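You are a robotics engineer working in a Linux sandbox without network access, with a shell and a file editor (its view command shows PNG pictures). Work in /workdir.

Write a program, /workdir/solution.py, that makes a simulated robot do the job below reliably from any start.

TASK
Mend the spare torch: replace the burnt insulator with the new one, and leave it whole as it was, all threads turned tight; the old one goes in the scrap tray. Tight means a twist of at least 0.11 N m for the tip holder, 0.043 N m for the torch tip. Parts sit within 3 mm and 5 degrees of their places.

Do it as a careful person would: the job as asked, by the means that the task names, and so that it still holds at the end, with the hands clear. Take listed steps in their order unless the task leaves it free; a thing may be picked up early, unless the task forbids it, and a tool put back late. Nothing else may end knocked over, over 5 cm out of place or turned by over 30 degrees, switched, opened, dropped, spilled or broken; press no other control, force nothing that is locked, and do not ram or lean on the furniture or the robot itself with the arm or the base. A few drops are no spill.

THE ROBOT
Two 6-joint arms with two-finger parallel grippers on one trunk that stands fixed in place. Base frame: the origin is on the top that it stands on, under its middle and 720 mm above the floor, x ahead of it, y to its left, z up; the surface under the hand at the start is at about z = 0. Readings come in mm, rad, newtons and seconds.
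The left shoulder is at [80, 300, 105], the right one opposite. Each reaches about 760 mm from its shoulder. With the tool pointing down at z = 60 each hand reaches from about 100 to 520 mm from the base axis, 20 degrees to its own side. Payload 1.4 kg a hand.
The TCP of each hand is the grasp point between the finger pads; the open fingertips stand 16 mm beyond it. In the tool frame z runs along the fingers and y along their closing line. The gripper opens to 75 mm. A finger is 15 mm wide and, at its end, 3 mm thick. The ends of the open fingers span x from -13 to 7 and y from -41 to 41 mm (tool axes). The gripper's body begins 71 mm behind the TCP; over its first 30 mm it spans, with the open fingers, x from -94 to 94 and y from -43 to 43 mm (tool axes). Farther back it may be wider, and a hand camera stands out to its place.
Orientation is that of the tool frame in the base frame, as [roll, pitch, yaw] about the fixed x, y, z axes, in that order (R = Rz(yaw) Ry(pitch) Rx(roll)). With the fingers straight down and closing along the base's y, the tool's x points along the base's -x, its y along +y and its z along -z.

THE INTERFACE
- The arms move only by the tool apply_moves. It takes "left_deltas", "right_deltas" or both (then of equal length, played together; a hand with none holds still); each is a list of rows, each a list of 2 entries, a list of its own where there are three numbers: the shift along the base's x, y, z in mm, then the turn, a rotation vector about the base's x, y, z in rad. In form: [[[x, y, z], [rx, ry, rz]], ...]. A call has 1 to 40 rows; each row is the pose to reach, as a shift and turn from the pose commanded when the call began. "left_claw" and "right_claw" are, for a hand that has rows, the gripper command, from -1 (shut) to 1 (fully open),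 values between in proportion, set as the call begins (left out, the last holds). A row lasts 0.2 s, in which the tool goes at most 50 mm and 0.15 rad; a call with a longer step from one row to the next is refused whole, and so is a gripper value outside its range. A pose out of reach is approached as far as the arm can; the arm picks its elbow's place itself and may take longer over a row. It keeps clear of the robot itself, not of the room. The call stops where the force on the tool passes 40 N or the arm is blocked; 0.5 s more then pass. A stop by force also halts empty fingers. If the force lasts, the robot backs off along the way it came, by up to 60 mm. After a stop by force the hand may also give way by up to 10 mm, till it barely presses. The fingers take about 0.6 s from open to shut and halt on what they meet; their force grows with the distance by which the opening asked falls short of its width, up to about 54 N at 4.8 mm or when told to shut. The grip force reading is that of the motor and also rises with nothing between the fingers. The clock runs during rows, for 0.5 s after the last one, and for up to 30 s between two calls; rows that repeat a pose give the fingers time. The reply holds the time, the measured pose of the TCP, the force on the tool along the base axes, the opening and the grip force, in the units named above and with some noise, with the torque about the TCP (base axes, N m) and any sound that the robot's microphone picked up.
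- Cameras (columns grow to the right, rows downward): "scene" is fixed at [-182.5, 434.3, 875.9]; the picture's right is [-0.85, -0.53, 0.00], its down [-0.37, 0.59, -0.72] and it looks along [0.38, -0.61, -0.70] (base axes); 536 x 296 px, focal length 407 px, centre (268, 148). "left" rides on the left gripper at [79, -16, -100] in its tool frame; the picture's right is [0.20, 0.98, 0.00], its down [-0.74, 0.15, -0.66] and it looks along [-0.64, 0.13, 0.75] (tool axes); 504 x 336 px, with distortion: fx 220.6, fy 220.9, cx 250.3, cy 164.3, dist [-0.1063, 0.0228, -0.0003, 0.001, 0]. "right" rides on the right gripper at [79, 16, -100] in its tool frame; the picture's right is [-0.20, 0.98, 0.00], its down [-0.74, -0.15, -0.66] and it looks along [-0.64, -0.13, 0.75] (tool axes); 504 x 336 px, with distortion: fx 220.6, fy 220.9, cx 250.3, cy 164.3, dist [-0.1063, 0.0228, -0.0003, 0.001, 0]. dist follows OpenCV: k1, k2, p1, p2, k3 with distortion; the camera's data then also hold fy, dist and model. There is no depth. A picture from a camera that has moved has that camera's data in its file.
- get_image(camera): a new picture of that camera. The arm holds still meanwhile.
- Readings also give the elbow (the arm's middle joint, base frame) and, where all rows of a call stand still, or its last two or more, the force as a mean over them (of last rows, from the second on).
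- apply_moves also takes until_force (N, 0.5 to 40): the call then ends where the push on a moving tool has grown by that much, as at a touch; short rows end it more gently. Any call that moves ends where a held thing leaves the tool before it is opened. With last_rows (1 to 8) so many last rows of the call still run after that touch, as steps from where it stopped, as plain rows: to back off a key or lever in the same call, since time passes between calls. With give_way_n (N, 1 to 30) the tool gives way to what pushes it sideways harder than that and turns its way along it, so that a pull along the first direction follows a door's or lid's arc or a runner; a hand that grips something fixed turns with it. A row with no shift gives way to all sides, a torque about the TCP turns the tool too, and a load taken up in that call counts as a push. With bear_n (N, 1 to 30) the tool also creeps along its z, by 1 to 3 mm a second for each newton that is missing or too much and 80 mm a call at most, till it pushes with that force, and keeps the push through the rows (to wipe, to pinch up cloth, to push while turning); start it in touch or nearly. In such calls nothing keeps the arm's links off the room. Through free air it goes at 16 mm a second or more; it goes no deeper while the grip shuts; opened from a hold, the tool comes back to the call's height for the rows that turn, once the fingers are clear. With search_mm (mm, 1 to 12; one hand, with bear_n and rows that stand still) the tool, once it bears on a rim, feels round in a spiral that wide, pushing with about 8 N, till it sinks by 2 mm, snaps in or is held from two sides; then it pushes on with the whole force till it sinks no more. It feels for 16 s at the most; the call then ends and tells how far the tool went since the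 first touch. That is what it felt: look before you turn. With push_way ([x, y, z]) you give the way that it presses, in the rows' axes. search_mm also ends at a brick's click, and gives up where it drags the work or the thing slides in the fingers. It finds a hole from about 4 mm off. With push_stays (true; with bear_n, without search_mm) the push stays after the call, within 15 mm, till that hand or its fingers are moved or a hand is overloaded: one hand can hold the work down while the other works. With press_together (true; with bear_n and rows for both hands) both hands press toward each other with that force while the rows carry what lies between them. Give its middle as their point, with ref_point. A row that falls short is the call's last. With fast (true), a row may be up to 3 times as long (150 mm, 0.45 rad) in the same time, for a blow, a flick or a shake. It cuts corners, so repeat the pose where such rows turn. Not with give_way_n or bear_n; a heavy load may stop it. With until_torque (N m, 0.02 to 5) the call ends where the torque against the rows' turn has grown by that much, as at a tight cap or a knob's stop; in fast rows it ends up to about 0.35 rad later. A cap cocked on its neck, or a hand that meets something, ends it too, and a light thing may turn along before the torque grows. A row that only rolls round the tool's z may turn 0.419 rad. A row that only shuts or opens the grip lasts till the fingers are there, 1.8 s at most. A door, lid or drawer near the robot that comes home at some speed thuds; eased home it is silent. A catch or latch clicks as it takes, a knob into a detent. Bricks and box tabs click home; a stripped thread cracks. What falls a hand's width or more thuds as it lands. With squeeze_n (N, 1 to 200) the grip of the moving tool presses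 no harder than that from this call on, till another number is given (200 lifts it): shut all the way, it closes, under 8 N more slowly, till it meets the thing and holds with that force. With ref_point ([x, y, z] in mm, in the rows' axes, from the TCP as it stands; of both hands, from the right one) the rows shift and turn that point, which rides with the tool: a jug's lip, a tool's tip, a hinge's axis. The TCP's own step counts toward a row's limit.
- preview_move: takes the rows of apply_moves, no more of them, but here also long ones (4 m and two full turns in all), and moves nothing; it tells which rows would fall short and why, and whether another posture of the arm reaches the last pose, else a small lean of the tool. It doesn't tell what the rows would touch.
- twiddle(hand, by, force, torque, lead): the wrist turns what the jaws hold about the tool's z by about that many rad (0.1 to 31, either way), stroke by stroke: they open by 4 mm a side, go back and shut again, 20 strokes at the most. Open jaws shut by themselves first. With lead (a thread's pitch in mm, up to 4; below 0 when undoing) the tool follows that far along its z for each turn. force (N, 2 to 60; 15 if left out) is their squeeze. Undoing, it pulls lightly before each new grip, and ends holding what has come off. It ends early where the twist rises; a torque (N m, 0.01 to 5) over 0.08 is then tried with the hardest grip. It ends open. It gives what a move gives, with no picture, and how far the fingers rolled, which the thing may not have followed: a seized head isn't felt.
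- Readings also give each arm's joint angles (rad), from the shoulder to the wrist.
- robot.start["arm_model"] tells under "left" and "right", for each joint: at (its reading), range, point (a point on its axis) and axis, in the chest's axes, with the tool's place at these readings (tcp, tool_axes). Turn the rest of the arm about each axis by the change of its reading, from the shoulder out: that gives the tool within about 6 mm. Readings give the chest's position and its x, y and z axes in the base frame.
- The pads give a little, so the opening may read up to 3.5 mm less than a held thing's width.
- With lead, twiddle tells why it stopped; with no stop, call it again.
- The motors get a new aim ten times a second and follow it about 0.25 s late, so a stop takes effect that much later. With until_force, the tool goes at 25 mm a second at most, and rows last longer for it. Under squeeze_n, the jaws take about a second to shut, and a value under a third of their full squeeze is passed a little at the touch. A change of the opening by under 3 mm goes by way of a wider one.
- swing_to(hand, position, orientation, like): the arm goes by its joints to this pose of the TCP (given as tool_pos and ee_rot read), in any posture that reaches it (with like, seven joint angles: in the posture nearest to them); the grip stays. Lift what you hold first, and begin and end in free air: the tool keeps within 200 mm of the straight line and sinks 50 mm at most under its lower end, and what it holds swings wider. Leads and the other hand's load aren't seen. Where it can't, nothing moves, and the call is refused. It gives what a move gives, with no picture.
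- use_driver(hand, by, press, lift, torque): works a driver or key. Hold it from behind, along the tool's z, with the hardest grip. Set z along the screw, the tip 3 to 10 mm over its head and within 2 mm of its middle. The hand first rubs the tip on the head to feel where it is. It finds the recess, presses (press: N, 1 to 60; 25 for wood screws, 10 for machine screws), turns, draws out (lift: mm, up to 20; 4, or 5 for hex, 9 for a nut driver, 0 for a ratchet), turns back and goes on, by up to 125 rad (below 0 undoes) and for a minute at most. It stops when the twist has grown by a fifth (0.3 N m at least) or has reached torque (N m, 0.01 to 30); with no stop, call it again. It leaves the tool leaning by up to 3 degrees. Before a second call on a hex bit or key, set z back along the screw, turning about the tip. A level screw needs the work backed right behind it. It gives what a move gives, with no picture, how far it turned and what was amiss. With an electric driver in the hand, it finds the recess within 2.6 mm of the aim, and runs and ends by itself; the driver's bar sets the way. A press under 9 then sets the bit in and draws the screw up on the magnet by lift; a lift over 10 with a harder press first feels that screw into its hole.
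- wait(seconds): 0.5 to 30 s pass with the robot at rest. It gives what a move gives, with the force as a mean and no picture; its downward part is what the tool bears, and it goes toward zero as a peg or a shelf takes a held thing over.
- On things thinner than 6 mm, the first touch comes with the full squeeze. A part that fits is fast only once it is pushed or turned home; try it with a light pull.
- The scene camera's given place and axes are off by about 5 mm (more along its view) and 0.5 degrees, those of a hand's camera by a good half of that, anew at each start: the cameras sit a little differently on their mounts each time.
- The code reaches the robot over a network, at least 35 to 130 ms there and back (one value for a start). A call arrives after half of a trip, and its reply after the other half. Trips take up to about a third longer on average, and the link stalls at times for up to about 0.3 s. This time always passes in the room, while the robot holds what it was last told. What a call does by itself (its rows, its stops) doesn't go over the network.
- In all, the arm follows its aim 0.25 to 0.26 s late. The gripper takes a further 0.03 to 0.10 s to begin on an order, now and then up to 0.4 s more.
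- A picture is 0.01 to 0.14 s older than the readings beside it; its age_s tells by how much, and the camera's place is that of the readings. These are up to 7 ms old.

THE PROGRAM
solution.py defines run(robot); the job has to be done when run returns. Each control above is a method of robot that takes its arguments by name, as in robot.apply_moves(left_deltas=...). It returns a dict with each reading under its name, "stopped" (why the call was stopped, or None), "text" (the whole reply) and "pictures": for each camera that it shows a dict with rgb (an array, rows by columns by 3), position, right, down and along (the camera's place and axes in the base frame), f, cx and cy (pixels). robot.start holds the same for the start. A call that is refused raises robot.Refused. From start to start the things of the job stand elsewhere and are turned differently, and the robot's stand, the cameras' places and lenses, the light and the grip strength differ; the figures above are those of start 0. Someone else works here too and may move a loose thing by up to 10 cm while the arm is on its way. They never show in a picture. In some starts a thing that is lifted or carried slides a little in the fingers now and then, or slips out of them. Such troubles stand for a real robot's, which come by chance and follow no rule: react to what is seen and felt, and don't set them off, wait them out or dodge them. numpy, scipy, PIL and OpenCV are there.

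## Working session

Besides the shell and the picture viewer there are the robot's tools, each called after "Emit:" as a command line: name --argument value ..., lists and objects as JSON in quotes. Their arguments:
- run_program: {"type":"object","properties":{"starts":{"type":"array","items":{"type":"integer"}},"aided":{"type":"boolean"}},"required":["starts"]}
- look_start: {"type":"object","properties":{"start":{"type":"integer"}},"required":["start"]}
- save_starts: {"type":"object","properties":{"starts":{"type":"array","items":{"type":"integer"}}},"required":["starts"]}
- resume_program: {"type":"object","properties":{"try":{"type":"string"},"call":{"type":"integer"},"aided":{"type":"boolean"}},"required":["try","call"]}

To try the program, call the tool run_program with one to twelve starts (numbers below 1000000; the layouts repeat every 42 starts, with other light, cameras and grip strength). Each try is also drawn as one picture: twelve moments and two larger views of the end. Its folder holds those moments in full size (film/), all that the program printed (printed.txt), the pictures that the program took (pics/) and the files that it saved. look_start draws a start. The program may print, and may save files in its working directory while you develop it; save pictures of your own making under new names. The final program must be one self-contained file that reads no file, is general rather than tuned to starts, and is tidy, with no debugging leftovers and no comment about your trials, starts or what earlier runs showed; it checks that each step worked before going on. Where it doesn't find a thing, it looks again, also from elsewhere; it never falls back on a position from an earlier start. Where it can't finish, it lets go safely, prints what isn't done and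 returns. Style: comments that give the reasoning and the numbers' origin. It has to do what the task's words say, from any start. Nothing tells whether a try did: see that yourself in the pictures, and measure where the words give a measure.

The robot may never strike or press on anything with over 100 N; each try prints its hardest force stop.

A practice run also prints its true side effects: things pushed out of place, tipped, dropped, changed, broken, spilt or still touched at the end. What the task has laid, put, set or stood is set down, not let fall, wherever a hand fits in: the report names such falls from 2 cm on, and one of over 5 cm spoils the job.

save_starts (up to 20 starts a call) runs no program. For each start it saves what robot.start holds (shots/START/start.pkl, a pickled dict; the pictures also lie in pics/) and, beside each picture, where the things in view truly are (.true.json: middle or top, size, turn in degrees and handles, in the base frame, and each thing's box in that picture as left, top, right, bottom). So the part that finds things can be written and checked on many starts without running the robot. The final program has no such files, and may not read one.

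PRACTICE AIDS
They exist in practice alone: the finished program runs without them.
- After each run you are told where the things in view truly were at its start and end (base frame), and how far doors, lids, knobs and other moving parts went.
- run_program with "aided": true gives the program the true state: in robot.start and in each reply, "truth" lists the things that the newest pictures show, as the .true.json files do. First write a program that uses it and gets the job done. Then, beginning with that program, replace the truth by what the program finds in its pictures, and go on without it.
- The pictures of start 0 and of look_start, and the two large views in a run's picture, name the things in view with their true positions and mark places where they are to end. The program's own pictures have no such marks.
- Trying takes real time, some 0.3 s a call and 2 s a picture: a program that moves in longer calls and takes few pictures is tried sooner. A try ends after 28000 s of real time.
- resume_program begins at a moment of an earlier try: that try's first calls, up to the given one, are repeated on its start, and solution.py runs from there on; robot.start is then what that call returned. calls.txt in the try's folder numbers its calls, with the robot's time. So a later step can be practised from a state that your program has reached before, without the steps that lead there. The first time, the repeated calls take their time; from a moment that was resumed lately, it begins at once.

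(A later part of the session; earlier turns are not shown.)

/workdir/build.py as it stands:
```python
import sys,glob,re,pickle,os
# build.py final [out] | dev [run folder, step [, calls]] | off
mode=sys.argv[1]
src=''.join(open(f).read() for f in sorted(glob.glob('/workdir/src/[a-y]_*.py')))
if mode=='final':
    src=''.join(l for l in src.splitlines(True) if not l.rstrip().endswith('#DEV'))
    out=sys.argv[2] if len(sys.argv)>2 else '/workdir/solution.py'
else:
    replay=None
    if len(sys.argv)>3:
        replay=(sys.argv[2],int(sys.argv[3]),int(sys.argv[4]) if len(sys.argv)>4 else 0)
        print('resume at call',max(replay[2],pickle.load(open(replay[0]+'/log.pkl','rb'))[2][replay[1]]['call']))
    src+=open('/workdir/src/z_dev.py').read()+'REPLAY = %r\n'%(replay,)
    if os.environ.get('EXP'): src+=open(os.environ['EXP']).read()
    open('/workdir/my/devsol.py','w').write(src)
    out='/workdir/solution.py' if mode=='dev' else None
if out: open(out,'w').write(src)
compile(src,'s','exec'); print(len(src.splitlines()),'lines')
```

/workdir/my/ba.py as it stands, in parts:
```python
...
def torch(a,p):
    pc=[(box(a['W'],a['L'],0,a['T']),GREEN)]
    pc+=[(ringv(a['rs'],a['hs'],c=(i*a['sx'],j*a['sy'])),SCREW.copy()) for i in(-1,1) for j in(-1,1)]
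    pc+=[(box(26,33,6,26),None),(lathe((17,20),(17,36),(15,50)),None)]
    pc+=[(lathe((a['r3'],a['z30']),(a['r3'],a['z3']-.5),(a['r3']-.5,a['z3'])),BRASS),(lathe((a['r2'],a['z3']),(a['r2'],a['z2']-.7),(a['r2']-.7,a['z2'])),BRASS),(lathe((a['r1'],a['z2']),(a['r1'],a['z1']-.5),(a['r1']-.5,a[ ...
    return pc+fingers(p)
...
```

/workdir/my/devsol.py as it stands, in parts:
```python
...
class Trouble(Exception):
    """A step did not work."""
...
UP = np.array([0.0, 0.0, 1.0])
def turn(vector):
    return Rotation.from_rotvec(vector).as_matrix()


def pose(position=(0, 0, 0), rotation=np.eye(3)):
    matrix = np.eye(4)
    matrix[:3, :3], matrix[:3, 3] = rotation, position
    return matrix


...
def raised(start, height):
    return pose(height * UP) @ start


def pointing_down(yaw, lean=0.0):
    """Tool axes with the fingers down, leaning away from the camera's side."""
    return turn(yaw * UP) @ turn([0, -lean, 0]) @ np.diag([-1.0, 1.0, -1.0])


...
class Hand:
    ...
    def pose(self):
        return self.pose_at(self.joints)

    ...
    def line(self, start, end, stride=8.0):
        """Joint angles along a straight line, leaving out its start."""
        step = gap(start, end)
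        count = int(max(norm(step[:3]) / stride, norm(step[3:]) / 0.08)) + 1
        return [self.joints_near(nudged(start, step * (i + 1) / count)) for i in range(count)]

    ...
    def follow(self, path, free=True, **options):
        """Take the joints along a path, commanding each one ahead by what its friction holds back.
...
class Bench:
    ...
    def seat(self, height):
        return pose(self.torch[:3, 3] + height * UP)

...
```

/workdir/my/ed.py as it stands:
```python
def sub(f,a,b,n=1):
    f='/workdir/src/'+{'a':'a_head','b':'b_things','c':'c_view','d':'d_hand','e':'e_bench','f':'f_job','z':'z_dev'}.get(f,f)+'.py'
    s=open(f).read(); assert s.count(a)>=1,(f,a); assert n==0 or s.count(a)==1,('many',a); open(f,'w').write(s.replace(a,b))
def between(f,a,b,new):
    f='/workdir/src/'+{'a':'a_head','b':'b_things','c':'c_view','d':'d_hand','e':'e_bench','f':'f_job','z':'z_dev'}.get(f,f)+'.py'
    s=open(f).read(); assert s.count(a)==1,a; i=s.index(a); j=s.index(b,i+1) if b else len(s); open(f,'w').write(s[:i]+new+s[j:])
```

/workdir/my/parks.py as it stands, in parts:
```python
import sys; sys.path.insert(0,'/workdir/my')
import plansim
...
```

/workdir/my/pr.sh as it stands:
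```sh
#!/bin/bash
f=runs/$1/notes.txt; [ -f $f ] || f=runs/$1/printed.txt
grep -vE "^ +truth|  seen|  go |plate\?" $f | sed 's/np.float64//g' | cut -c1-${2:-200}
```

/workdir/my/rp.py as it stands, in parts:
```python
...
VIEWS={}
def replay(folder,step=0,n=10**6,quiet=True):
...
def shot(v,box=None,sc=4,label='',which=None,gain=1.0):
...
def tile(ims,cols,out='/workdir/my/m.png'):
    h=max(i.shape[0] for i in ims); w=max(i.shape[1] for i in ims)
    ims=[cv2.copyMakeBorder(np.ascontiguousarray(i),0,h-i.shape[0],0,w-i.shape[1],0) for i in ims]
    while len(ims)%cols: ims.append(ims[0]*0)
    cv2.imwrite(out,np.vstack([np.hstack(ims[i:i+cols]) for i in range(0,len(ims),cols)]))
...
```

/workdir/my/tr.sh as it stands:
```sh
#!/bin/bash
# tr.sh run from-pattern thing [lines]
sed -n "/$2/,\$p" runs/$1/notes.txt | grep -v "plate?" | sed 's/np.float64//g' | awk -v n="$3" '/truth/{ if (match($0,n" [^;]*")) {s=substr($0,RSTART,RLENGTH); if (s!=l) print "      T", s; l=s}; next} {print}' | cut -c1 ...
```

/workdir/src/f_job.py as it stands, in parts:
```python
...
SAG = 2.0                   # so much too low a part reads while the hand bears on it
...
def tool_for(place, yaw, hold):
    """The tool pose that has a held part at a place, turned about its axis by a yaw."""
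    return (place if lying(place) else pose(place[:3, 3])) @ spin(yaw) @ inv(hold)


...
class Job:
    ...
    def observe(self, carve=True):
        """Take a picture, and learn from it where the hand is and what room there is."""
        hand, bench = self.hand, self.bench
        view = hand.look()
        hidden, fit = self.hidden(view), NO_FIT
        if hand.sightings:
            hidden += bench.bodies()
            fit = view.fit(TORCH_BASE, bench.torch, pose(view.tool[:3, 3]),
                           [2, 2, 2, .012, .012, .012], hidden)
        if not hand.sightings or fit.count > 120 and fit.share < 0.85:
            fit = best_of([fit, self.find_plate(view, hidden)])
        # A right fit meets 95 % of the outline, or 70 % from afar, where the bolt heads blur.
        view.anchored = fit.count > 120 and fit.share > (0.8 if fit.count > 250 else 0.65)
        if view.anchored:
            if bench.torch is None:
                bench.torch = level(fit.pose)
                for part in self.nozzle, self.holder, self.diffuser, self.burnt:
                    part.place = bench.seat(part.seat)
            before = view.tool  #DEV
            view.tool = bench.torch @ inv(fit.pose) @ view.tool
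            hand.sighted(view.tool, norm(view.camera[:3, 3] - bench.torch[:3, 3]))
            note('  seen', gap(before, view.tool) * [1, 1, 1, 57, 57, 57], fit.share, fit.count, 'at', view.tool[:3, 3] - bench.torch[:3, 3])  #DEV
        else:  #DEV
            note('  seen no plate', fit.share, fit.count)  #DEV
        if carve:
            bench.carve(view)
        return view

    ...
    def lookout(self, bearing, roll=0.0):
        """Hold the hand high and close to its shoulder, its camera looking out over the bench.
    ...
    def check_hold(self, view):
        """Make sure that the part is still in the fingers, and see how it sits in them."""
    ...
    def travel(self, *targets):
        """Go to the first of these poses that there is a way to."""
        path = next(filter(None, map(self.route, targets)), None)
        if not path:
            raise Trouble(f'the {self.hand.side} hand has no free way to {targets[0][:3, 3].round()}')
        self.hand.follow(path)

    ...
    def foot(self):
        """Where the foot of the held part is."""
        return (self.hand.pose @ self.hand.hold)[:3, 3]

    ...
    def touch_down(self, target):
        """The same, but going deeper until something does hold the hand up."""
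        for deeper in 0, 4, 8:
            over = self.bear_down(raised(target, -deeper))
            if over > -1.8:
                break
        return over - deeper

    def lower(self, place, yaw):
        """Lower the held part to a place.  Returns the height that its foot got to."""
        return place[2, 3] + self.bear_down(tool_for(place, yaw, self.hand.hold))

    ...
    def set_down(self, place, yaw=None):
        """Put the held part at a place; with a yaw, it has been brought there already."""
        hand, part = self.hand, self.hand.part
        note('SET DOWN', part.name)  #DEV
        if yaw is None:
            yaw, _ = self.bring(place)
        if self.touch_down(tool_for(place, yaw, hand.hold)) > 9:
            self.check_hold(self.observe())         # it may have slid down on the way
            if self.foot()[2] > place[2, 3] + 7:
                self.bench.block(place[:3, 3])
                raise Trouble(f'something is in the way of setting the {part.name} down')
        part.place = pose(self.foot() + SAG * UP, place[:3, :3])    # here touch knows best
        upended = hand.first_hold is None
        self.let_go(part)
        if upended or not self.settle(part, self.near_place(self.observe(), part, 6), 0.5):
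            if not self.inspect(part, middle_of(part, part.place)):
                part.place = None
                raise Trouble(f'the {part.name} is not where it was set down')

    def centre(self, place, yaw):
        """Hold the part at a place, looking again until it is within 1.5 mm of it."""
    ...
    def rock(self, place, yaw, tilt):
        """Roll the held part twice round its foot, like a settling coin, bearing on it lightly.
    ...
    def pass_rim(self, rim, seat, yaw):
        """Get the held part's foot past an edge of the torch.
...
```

```bash
cd /workdir && cat > /tmp/e4.py <<'EOF'
import sys; sys.path.insert(0,'/workdir/my')
from ed import *
sub('f','''        if hand.sightings:
            self.travel(pose(hand.shoulder + turn(bearing * UP) @ [150, 0, 160],
                             pointing_down(bearing)))
        self.lookout(hand.inward * bearing)
''','''        home = pose(hand.shoulder + turn(bearing * UP) @ [150, 0, 160], pointing_down(bearing))
        if hand.sightings:
            try:
                self.travel(home)
            except Trouble:     # boxed in: it came from above, so there is room that way
                with suppress(Trouble):
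                    while hand.pose[2, 3] < 180:
                        hand.follow(hand.line(hand.pose, raised(hand.pose, 20)))
        self.lookout(hand.inward * bearing)
''')
sub('f','''        if self.touch_down(tool_for(place, yaw, hand.hold)) > 9:
            self.check_hold(self.observe())         # it may have slid down on the way
            if self.foot()[2] > place[2, 3] + 7:
''','''        # Far from the torch the height may be 9 mm off; the lowest loose thing is 12 mm high.
        if self.touch_down(tool_for(place, yaw, hand.hold)) > 11:
            self.check_hold(self.observe())         # it may have slid down on the way
            if self.foot()[2] + SAG > place[2, 3] + 11:
''')
EOF
python /tmp/e4.py; my/tr.sh 035_start135 "STEP 7" "tip holder" 110
```

```text
[ 244] STEP 7 screwing the tip holder tight cpu 29.95
[ 244] plan tip holder ('right', (15.0), 'lean', (0.0), 'swing', (0.0))
[ 244] TAKE tip holder
[ 245] travel [  99.05 -190.09   74.  ] clear 9 at 127.21 114.00 14
      T tip holder [268.0, -195.0, 11.0]
[ 247]   seen [ 0.01  1.62 -0.35 -0.31  0.52 -0.09] 0.98 212 at [  97.67 -187.28   74.33]
[ 247]   match tip holder  [  98.15 -191.54   23.  ] 0.53 96
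      go [ 0.5 -4.3 -0.3] -> [ 1.  -0.1 -0.3 -0.2 -0.1  0.2] 
      go [  1.   -0.1 -43.3] -> [ 1.3 -1.2 -0.8 -0.3  0.1 -0. ] 
[ 250]   lowered [-1.03 -0.38 -0.29] [-1.3, 1.9, 6.6] [-0.15, 0.02, 0.02]
[ 250]   floor 0.00 -> -0.29
      go [ 1.2  0.4 11. ] -> [-0.  -1.1 -1.5 -0.2  0.1 -0. ] 
      go [-0.  -1.1 -7.5] -> [ 0.5  0.3 -2.3 -0.2 -0.1  0.2] 
      go [ 0.5  0.3 -2.3] -> [ 1.5 -0.6 -0.2 -0.1 -0.1  0. ] 
      go [ 1.5 -0.6 -0.2] -> [-1.9 -0.4 -0.9 -0.2  0.1  0.2] 
[ 255]   seen no plate 0.69 88
[ 255]   match tip holder  [  98.21 -192.5    22.71] 0.66 137
[ 255]   off by [-1.98 -1.37 -0.86 -0.21  0.12  0.19]
      go [-2.  -1.4 -0.9] -> [ 1.1 -0.   0.3  0.  -0.3 -0.1] 
[ 257]   seen no plate 0.68 92
[ 257]   match tip holder  [  98.71 -191.91   22.71] 0.57 138
[ 257]   off by [ 1.62  0.56  0.34  0.02 -0.34 -0.09]
[ 259]   shut 16.60 39.10
      T tip holder [267.0, -196.0, 43.0]
[ 261]   seen [ 0.35  2.61 -0.9  -0.65 -0.07  0.08] 0.98 175 at [  96.24 -190.24   52.11]
[ 261]   held tip holder [-0.17  0.74 -0.62] 0.73 89 | slid [-0.79  1.69 -0.33] 0.70 89 opening 16.60
[ 261] stroke 180.00 0.00
[ 261] PUT ON tip holder
[ 261] travel [  1.96  -0.74 133.66] clear 9 at 122.11 133.66 24
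      T tip holder [164.0, -12.0, 122.0] tilt 1
[ 263]   seen [-0.9  -2.95  1.19  0.48  0.37 -0.02] 1.00 347 at [  0.75  -6.43 134.17]
[ 263]   held tip holder [ 0.86  1.43 -1.52] 0.49 89 | slid [ 1.89 10.08  4.61] 0.44 97 opening 16.60
      go [ 1.2  5.7 -8.5] -> [ 0.1  0.6  1.2  0.2 -0.6  0.2] 
      go [0.1 0.6 1.2] -> [-0.4  0.2 -0.1 -0.  -0.2  0.2] 
      T tip holder [166.0, -7.0, 113.0]
[ 266]   seen [-0.37 -1.04 -0.87 -0.13  0.1   0.14] 0.99 351 at [  2.03  -1.93 124.87]
[ 266]   held tip holder [ 1.12  0.9  -1.59] 0.40 89 | slid [  5.44  17.88 -11.44] 0.48 94 opening 16.60
[ 266]   off by [-0.07  1.19  0.79  0.09 -0.34  0.08]
[ 267]   lowered [ 0.27 -1.29  4.46] [-1.4, 0.7, 11.4] [-0.04, 0.13, 0.02]
[ 269]   lowered [ 2.5  -0.01  4.56] [0.4, -1.0, 9.7] [-0.05, 0.08, 0.02]
      go [-2.5  0.   3.4] -> [-0.2  1.1  1.8  0.3 -0.2  0.1] 
      go [-0.2  1.1  1.8] -> [-0.5 -1.4 -0.9 -0.2  0.1 -0. ] 
      T tip holder [166.0, -4.0, 115.0] tilt 1
[ 272]   seen [-0.07  0.09  0.25  0.15  0.01 -0.02] 0.99 349 at [  2.37   0.77 126.83]
[ 272]   held tip holder [ 1.03  0.25 -0.84] 0.34 89 | slid [ 0.38 10.38  3.16] 0.45 95 opening 16.60
[ 272]   off by [-0.41 -1.51 -1.16 -0.37  0.09  0.02]
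      go [-0.4 -1.5 -1.2] -> [ 0.2  1.   0.5  0.2 -0.1  0.1] 
      T tip holder [166.0, -6.0, 113.0]
[ 274]   seen [ 0.15  0.72  0.41  0.19 -0.17  0.09] 0.99 349 at [  1.86  -1.01 125.57]
[ 274]   held tip holder [ 1.    0.14 -0.08] 0.32 90 | slid [-2.55 12.7   2.06] 0.38 95 opening 16.60
[ 274]   off by [ 0.09  0.27  0.1  -0.03  0.05  0.05]
[ 275]   lowered [ 0.07 -1.58  5.11] [-2.2, 0.3, 11.0] [-0.02, 0.08, -0.02]
[ 277]   lowered [2.58 1.1  5.12] [0.4, -0.2, 10.2] [-0.06, 0.1, -0.04]
      go [-4.9 -0.2  2.9] -> [-0.9  0.9  1.7  0.3 -0.2 -0.1] 
      go [-0.9  0.9  1.7] -> [-1.3  0.4  0.7  0.2  0.1  0.1] 
      T tip holder [165.0, -6.0, 112.0]
[ 280]   seen [-0.23 -0.84 -0.53 -0.23  0.05 -0.07] 0.99 353 at [  0.71  -1.13 124.39]
[ 280]   held tip holder [ 1.09  0.45 -0.61] 0.30 89 | slid [ 0.24  7.26 -1.82] 0.42 89 opening 16.60
[ 280]   off by [-1.09  1.28  1.28  0.46  0.03  0.12]
      go [-1.1  1.3  1.3] -> [-0.6  0.5  1.   0.2 -0.2  0.2] 
      go [-0.6  0.5  1. ] -> [-0.7  0.9  0.6  0.2 -0.1  0.1] 
      T tip holder [164.0, -6.0, 113.0]
[ 283]   seen [ 0.08 -0.36 -0.07  0.09 -0.04 -0.05] 0.99 355 at [  0.38  -1.09 124.97]
[ 283]   held tip holder [ 0.91  1.43 -1.58] 0.44 89 | slid [-0.78 11.63  3.12] 0.49 94 opening 16.60
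[ 283]   off by [-0.77  1.24  0.7   0.13 -0.08  0.12]
[ 284]   lowered [ 0.75 -0.47  0.16] [1.4, 1.1, 8.0] [-0.17, 0.27, 0.05]
[ 286]   lowered [ 2.3  -0.97  1.14] [-1.2, 0.6, 9.0] [0.02, 0.04, -0.02]
      go [ 2.4 -0.8  6.9] -> [ 0.4  0.3  0.9 -0.1 -0.3 -0.2] 
      T tip holder [165.0, -5.0, 112.0]
[ 288]   seen [-0.55  1.01  0.2   0.13  0.14  0.21] 0.99 349 at [  3.33  -0.92 124.92]
[ 288]   held tip holder [-0.05 -0.42 -0.15] 0.29 89 | slid [-4.18 13.94  3.01] 0.37 92 opening 16.50
[ 288]   off by [ 0.97 -0.7   0.75 -0.19 -0.39 -0.42]
[ 289]   lowered [-0.42  1.06  1.55] [-1.1, 1.5, 9.0] [-0.14, 0.04, 0.02]
[ 291]   lowered [-0.56  0.87  0.7 ] [-0.9, 0.5, 6.2] [-0.01, 0.09, -0.03]
      go [-1.8  0.   7.3] -> [ 0.2  0.2  1.6  0.3 -0.2  0.2] 
      go [0.2 0.2 1.6] -> [-1.2  0.5  0.8  0.3  0.1  0.3] 
      T tip holder [163.0, -5.0, 112.0]
[ 294]   seen [ 0.36 -0.39 -0.16 -0.03  0.07 -0.03] 0.99 344 at [  3.48  -1.61 124.68]
[ 294]   held tip holder [0.24 0.71 0.56] 0.31 89 | slid [  1.61  23.31 -11.55] 0.58 91 opening 16.50
[ 294]   off by [-1.52  0.87  0.98  0.34  0.02  0.32]
      go [-1.5  0.9  1. ] -> [-0.9  0.2 -0.  -0.   0.   0.1] 
      T tip holder [163.0, -5.0, 113.0]
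[ 296]   seen [ 0.62 -0.79 -0.25 -0.15 -0.01 -0.21] 0.98 345 at [  3.44  -1.69 125.44]
[ 296]   held tip holder [0.07 0.7  0.41] 0.29 90 | slid [  2.04  23.26 -10.75] 0.48 93 opening 16.50
[ 296]   off by [-1.48  0.95  0.22  0.13  0.05  0.3 ]
      go [-1.5  0.9  0.2] -> [0.  0.4 0.6 0.3 0.1 0.1] 
      T tip holder [162.0, -5.0, 113.0]
[ 298]   seen [ 0.14  0.12  0.49  0.05 -0.11  0.08] 0.99 348 at [  2.06  -1.05 125.56]
[ 298]   held tip holder [0.15 0.76 0.63] 0.30 90 | slid [ 2.88 24.1  -9.88] 0.52 98 opening 16.50
[ 298]   off by [-0.1   0.32  0.11  0.2   0.17  0.05]
[ 299]   lowered [ 0.17 -0.83  5.71] [0.1, 0.5, 9.3] [-0.05, 0.03, 0.01]
[ 301]   lowered [ 3.43 -0.87  1.03] [-1.1, 0.8, 7.8] [0.04, 0.02, -0.06]
Trouble in screwing the tip holder tight: the tip holder does not go onto the torch.
[ 302] park tip holder [ 270. -183.] 15.00 False
[ 302] SET DOWN tip holder
[ 302] travel [  91.91 -193.31   59.66] clear 15 at 144.66 144.66 24
      T tip holder [266.0, -191.0, 49.0] tilt 2
[ 304]   seen [ 0.77  2.57 -0.41 -0.34 -0.25 -0.09] 0.98 199 at [  91.92 -188.07   60.54]
[ 304]   held tip holder [-1.81 -0.67  0.06] 0.49 88 | slid [-4.97  4.02 -3.44] 0.69 86 opening 16.50
[ 304]   SLID
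[ 305]   lowered [-0.2   0.6  -2.08] [0.4, 1.8, 5.4] [0.01, -0.05, -0.03]
      go [ 0.   0.  49.9] -> [ 0.1 -0.1 -1.2  0.1 -0.3  0. ] 
      T tip holder [262.0, -196.0, 11.0]
[ 309]   seen [ 0.68 -0.63 -0.98  0.85 -0.3  -0.02] 0.92 259 at [  88.56 -194.24   74.13]
[ 309]   match tip holder  [  91.88 -192.92   22.92] 0.55 92
[ 309] travel [  14.41 -235.91  160.  ] clear 9 at 114.13 160.00 8
[ 314]   seen no plate 0.00 0
[ 316]   seen no plate 0.92 24
[ 318]   seen no plate 0.97 65
[ 320]   seen [-2.42 -2.36  2.44 -0.3  -0.13 -0.01] 0.98 215 at [   6.81 -228.24  193.4 ]
```

```bash
cd /workdir && cp -r src /tmp/src_new && cp src_bak3/*.py src/ && python build.py off && cp /tmp/src_new/*.py src/ && grep -o "gas diffuser \[[^]]*\]" runs/035_start135/notes.txt | tail -1; cat > /tmp/t.py <<'EOF'
import sys; sys.path.insert(0,'my')
from rp import *
job=replay('runs/035_start135',7,305)
ks=[k for k in (261,263,266,274,283,304) if k in VIEWS]
tile([shot(VIEWS[k],(250,110,350,230),5,k,which=[-2]) for k in ks],3)
EOF
python /tmp/t.py; python build.py off
```

```text
1940 lines
gas diffuser [165.0, -5.0, 83.0]
1960 lines
```

View /workdir/my/m.png

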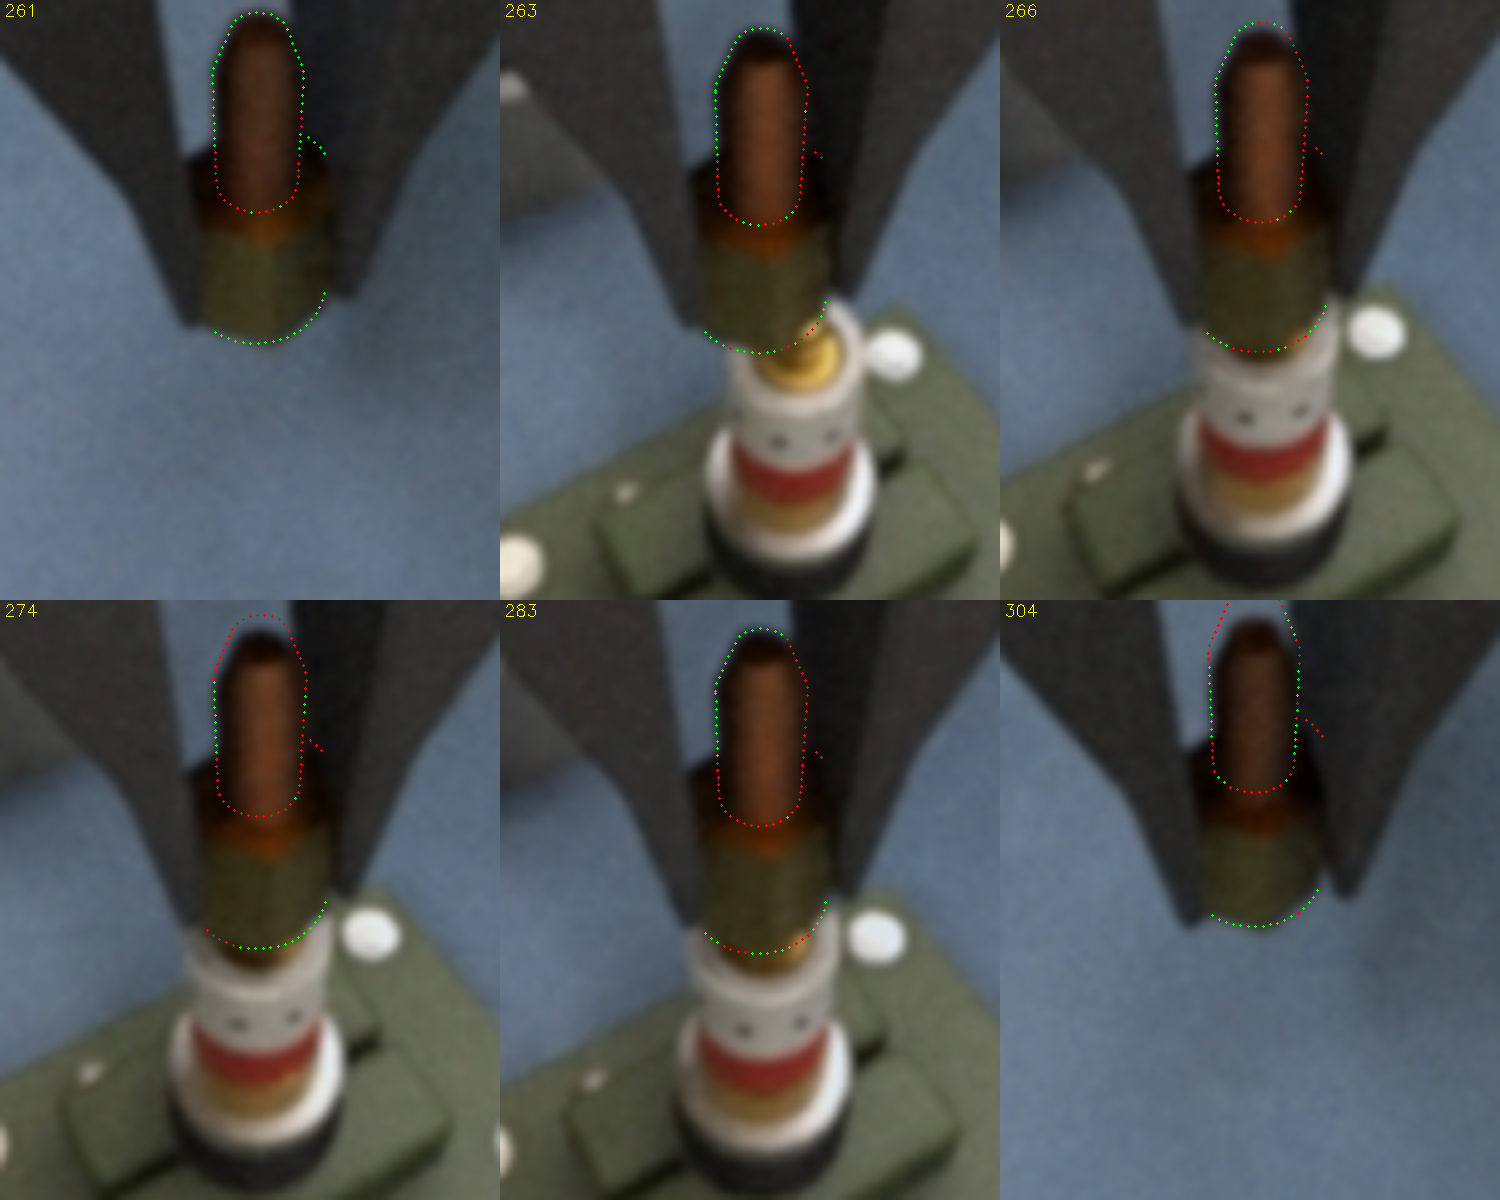

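```bash
cd /workdir && cat > /tmp/e5.py <<'EOF'
import sys; sys.path.insert(0,'/workdir/my')
from ed import *
between('f','    def pass_rim(self','    def put_on','''    def pass_rim(self, rim, seat, yaw):
        """Get the held part's foot past an edge of the torch.

        A picture tells least about the part's distance, so that way it is also tried off the axis.
        """
        hand, inside, past = self.hand, max(rim - 5, seat), (rim + max(rim - 8, seat)) / 2
        for aside, rocked in product((0, 0, 2.5, -2.5, 0), (False, True)):
            axis = pose(turn(yaw * UP) @ [aside, 0, 0]) @ self.bench.seat(0)
            if rocked:
                self.rock(raised(axis, rim - 6), yaw, hand.part.rims[rim])
            else:
                self.centre(raised(axis, rim + 4), yaw)
            reached = self.lower(raised(axis, inside), yaw)
            if reached < past:
                return
            if reached < rim + 5:       # the edge is where it is felt: the part may have slid unseen
                past = max(past, reached - 3)
        raise Trouble(f'the {hand.part.name} does not go onto the torch')

''')
EOF
python /tmp/e5.py; python build.py dev runs/035_start74 5
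```

```text
resume at call 142
1963 lines
```

Emit:
resume_program --try "035_start74" --call 142 --aided true

```text
start 74: the program ran to its end; ended at 994 s after 311 calls; force stops 0; side effects: none; picture: runs/037_start74/film.png
truly, at the start (base frame, mm): new insulator middle [77.0, -15.0, 6.0], turned -49.0 degrees; torch nozzle middle [215.0, -55.0, 94.0], turned -90.0 degrees; scrap tray top [195.0, 103.0, 4.0], turned -97.0 degrees; leaflet middle [556.0, -146.0, 133.0], turned -93.0 degrees; scrap tray middle [195.0, 103.0, 14.0], turned -97.0 degrees
truly, at the end (base frame, mm): new insulator middle [215.0, -55.0, 68.0], turned -113.0 degrees; gas diffuser middle [215.0, -55.0, 83.0], turned -79.0 degrees; tip holder middle [215.0, -55.0, 103.0], turned 85.0 degrees; torch tip middle [215.0, -55.0, 123.0], turned 85.0 degrees; torch nozzle middle [215.0, -55.0, 94.0], turned -82.0 degrees; scrap tray middle [195.0, 103.0, 14.0], turned -97.0 degrees; leaflet middle [556.0, -146.0, 133.0], turned -93.0 degrees
Trouble in fitting the new insulator: the right hand was stopped (out of reach).
Trouble in fitting the new insulator: the right hand was stopped (out of reach).
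Trouble in fitting the new insulator: the right hand was stopped (out of reach).
The torch is mended.
```

```bash
cd /workdir && my/pr.sh 037_start74 260 | grep -v "trunk?\|match" | sed -n '1,/STEP 6/p' | head -70
```

```text
[ 142] STEP 5 fitting the new insulator cpu 0.97
[ 142] plan new insulator ('right', (-11.2), 'lean', (0.0), 'swing', (-2.08))
[ 142] TAKE new insulator
[ 143] travel [-139.81   33.59   58.  ] clear 3 at 111.81 111.81 35
[ 145]   STOPPED ["right hand out of reach, approached as far as the arm can: row 6 (row 6: the arm would meet the robot's body; short by 7.0 mm and 0.0 rad)"]
Trouble in fitting the new insulator: the right hand was stopped (out of reach).
[ 148] travel [ -98.82 -122.16  160.  ] clear 3 at 111.49 160.00 44
[ 164] plan new insulator None
[ 164] plan new insulator ('right', (-5.9), 'lean', (0.7), 'swing', (1.17))
[ 164] TAKE new insulator
[ 165] travel [-134.66   23.37   58.  ] clear 9 at 185.97 128.00 25
[ 166]   STOPPED ["right hand out of reach, approached as far as the arm can: row 34 (row 34: the arm would meet the robot's body; short by 3.0 mm and 0.0 rad)"]
Trouble in fitting the new insulator: the right hand was stopped (out of reach).
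[ 169] travel [ -98.82 -122.16  160.  ] clear 15 at 127.86 160.00 25
[ 184] plan new insulator None
[ 184] plan new insulator ('right', (-11.8), 'lean', (-0.3), 'swing', (-2.08))
[ 184] TAKE new insulator
[ 185] travel [-138.28   25.16   58.  ] clear 6 at 187.83 113.00 40
[ 187]   STOPPED ["right hand out of reach, approached as far as the arm can: row 8 (row 8: the arm would meet the robot's body; short by 10.0 mm and 0.0 rad)"]
Trouble in fitting the new insulator: the right hand was stopped (out of reach).
[ 190] travel [ -98.82 -122.16  160.  ] clear 6 at 112.78 160.00 40
[ 206] plan new insulator None
[ 206] plan new insulator ('left', (-12.7), 'lean', (-0.1), 'swing', (1.82))
[ 206] TAKE new insulator
[ 206] travel [ -91.44 -125.26  160.  ] clear 15 at 186.69 160.00 3
[ 211] mount [  81.89  -18.91 -100.04] 0.61 113
[ 213] mount [ 81.84 -18.91 -99.91] 0.89 112
[ 235] travel [-49.53 109.3  140.  ] clear 9 at 190.24 140.00 11
[ 237] travel [-16.51  36.43 140.  ] clear 15 at 132.77 140.00 9
[ 240] travel [-140.04   27.17   58.  ] clear 9 at 138.33 128.00 29
[ 245]   lowered [-0.   1.4  0.4] [1.4, 2.0, 7.5] [-0.09, -0.14, 0.07]
[ 245]   floor 0.00 -> 0.40
[ 248]   off by [-0.32 -0.85  0.44  0.05  0.19 -0.11]
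[ 250]   shut 20.10 23.20
[ 252]   held new insulator [-1.19  0.53 -0.41] 0.98 92 | slid [-2.14  1.44 -2.1 ] 1.00 91 opening 20.10
[ 252] park new insulator [279.  54.] 15.00 False
[ 252] SET DOWN new insulator
[ 252] travel [66.48 91.41 58.42] clear 6 at 123.65 123.65 28
[ 255]   held new insulator [-1.11  0.65 -0.14] 0.97 92 | slid [-1.65  1.35 -0.26] 0.97 92 opening 20.10
[ 256]   lowered [-0.5   0.01 -0.66] [1.3, -1.5, 7.5] [-0.01, -0.03, -0.03]
[ 260] plan new insulator ('right', (15.0), 'lean', (0.0), 'swing', (0.0))
[ 260] TAKE new insulator
[ 260] travel [-53.94 225.55 160.  ] clear 15 at 126.42 160.00 13
[ 264] travel [62.88 92.76 58.  ] clear 15 at 189.97 128.00 32
[ 270]   lowered [ 0.06 -1.48 -1.13] [1.2, 1.6, 8.0] [0.03, 0.06, 0.02]
[ 270]   floor 1.35 -> 0.22
[ 275]   off by [-0.45 -0.43  1.5  -0.09 -0.03  0.1 ]
[ 279]   off by [-0.42 -0.56 -0.04  0.09  0.07  0.21]
[ 281]   shut 19.80 23.20
[ 283]   held new insulator [-0.35  0.55 -0.15] 0.94 99 | slid [-0.7   0.9  -0.78] 0.94 100 opening 19.80
[ 283] PUT ON new insulator
[ 283] travel [  1.05   1.79 133.45] clear 9 at 121.09 133.45 12
[ 285]   held new insulator [-0.45  0.54 -0.43] 0.94 100 | slid [-0.94  0.69 -2.52] 0.90 100 opening 19.80
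[ 288]   held new insulator [-0.43  0.48 -0.09] 0.96 99 | slid [-0.83  1.4   1.01] 0.95 99 opening 19.80
[ 288]   off by [-0.93  0.66  1.49  0.26 -0.11  0.13]
[ 291]   held new insulator [-0.44  0.38  0.01] 0.96 99 | slid [-0.83  1.37  1.43] 0.96 99 opening 19.80
[ 291]   off by [-0.51 -0.2  -0.19  0.29 -0.18 -0.02]
[ 292]   lowered [-0.49 -0.33  3.02] [0.9, 2.0, 5.8] [0.01, 0.03, 0.01]
[ 294]   lowered [ 0.64  0.83 -5.81] [-0.2, -0.3, -0.1] [-0.02, 0.0, 0.05]
[ 295]   lowered [ 0.62  0.91 -1.84] [0.6, 0.7, 6.2] [-0.06, 0.07, 0.03]
[ 299]   on torch new insulator [-0.1   0.1  61.46] 0.78 105
[ 299] STEP 6 fitting the gas diffuser cpu 74.36
```

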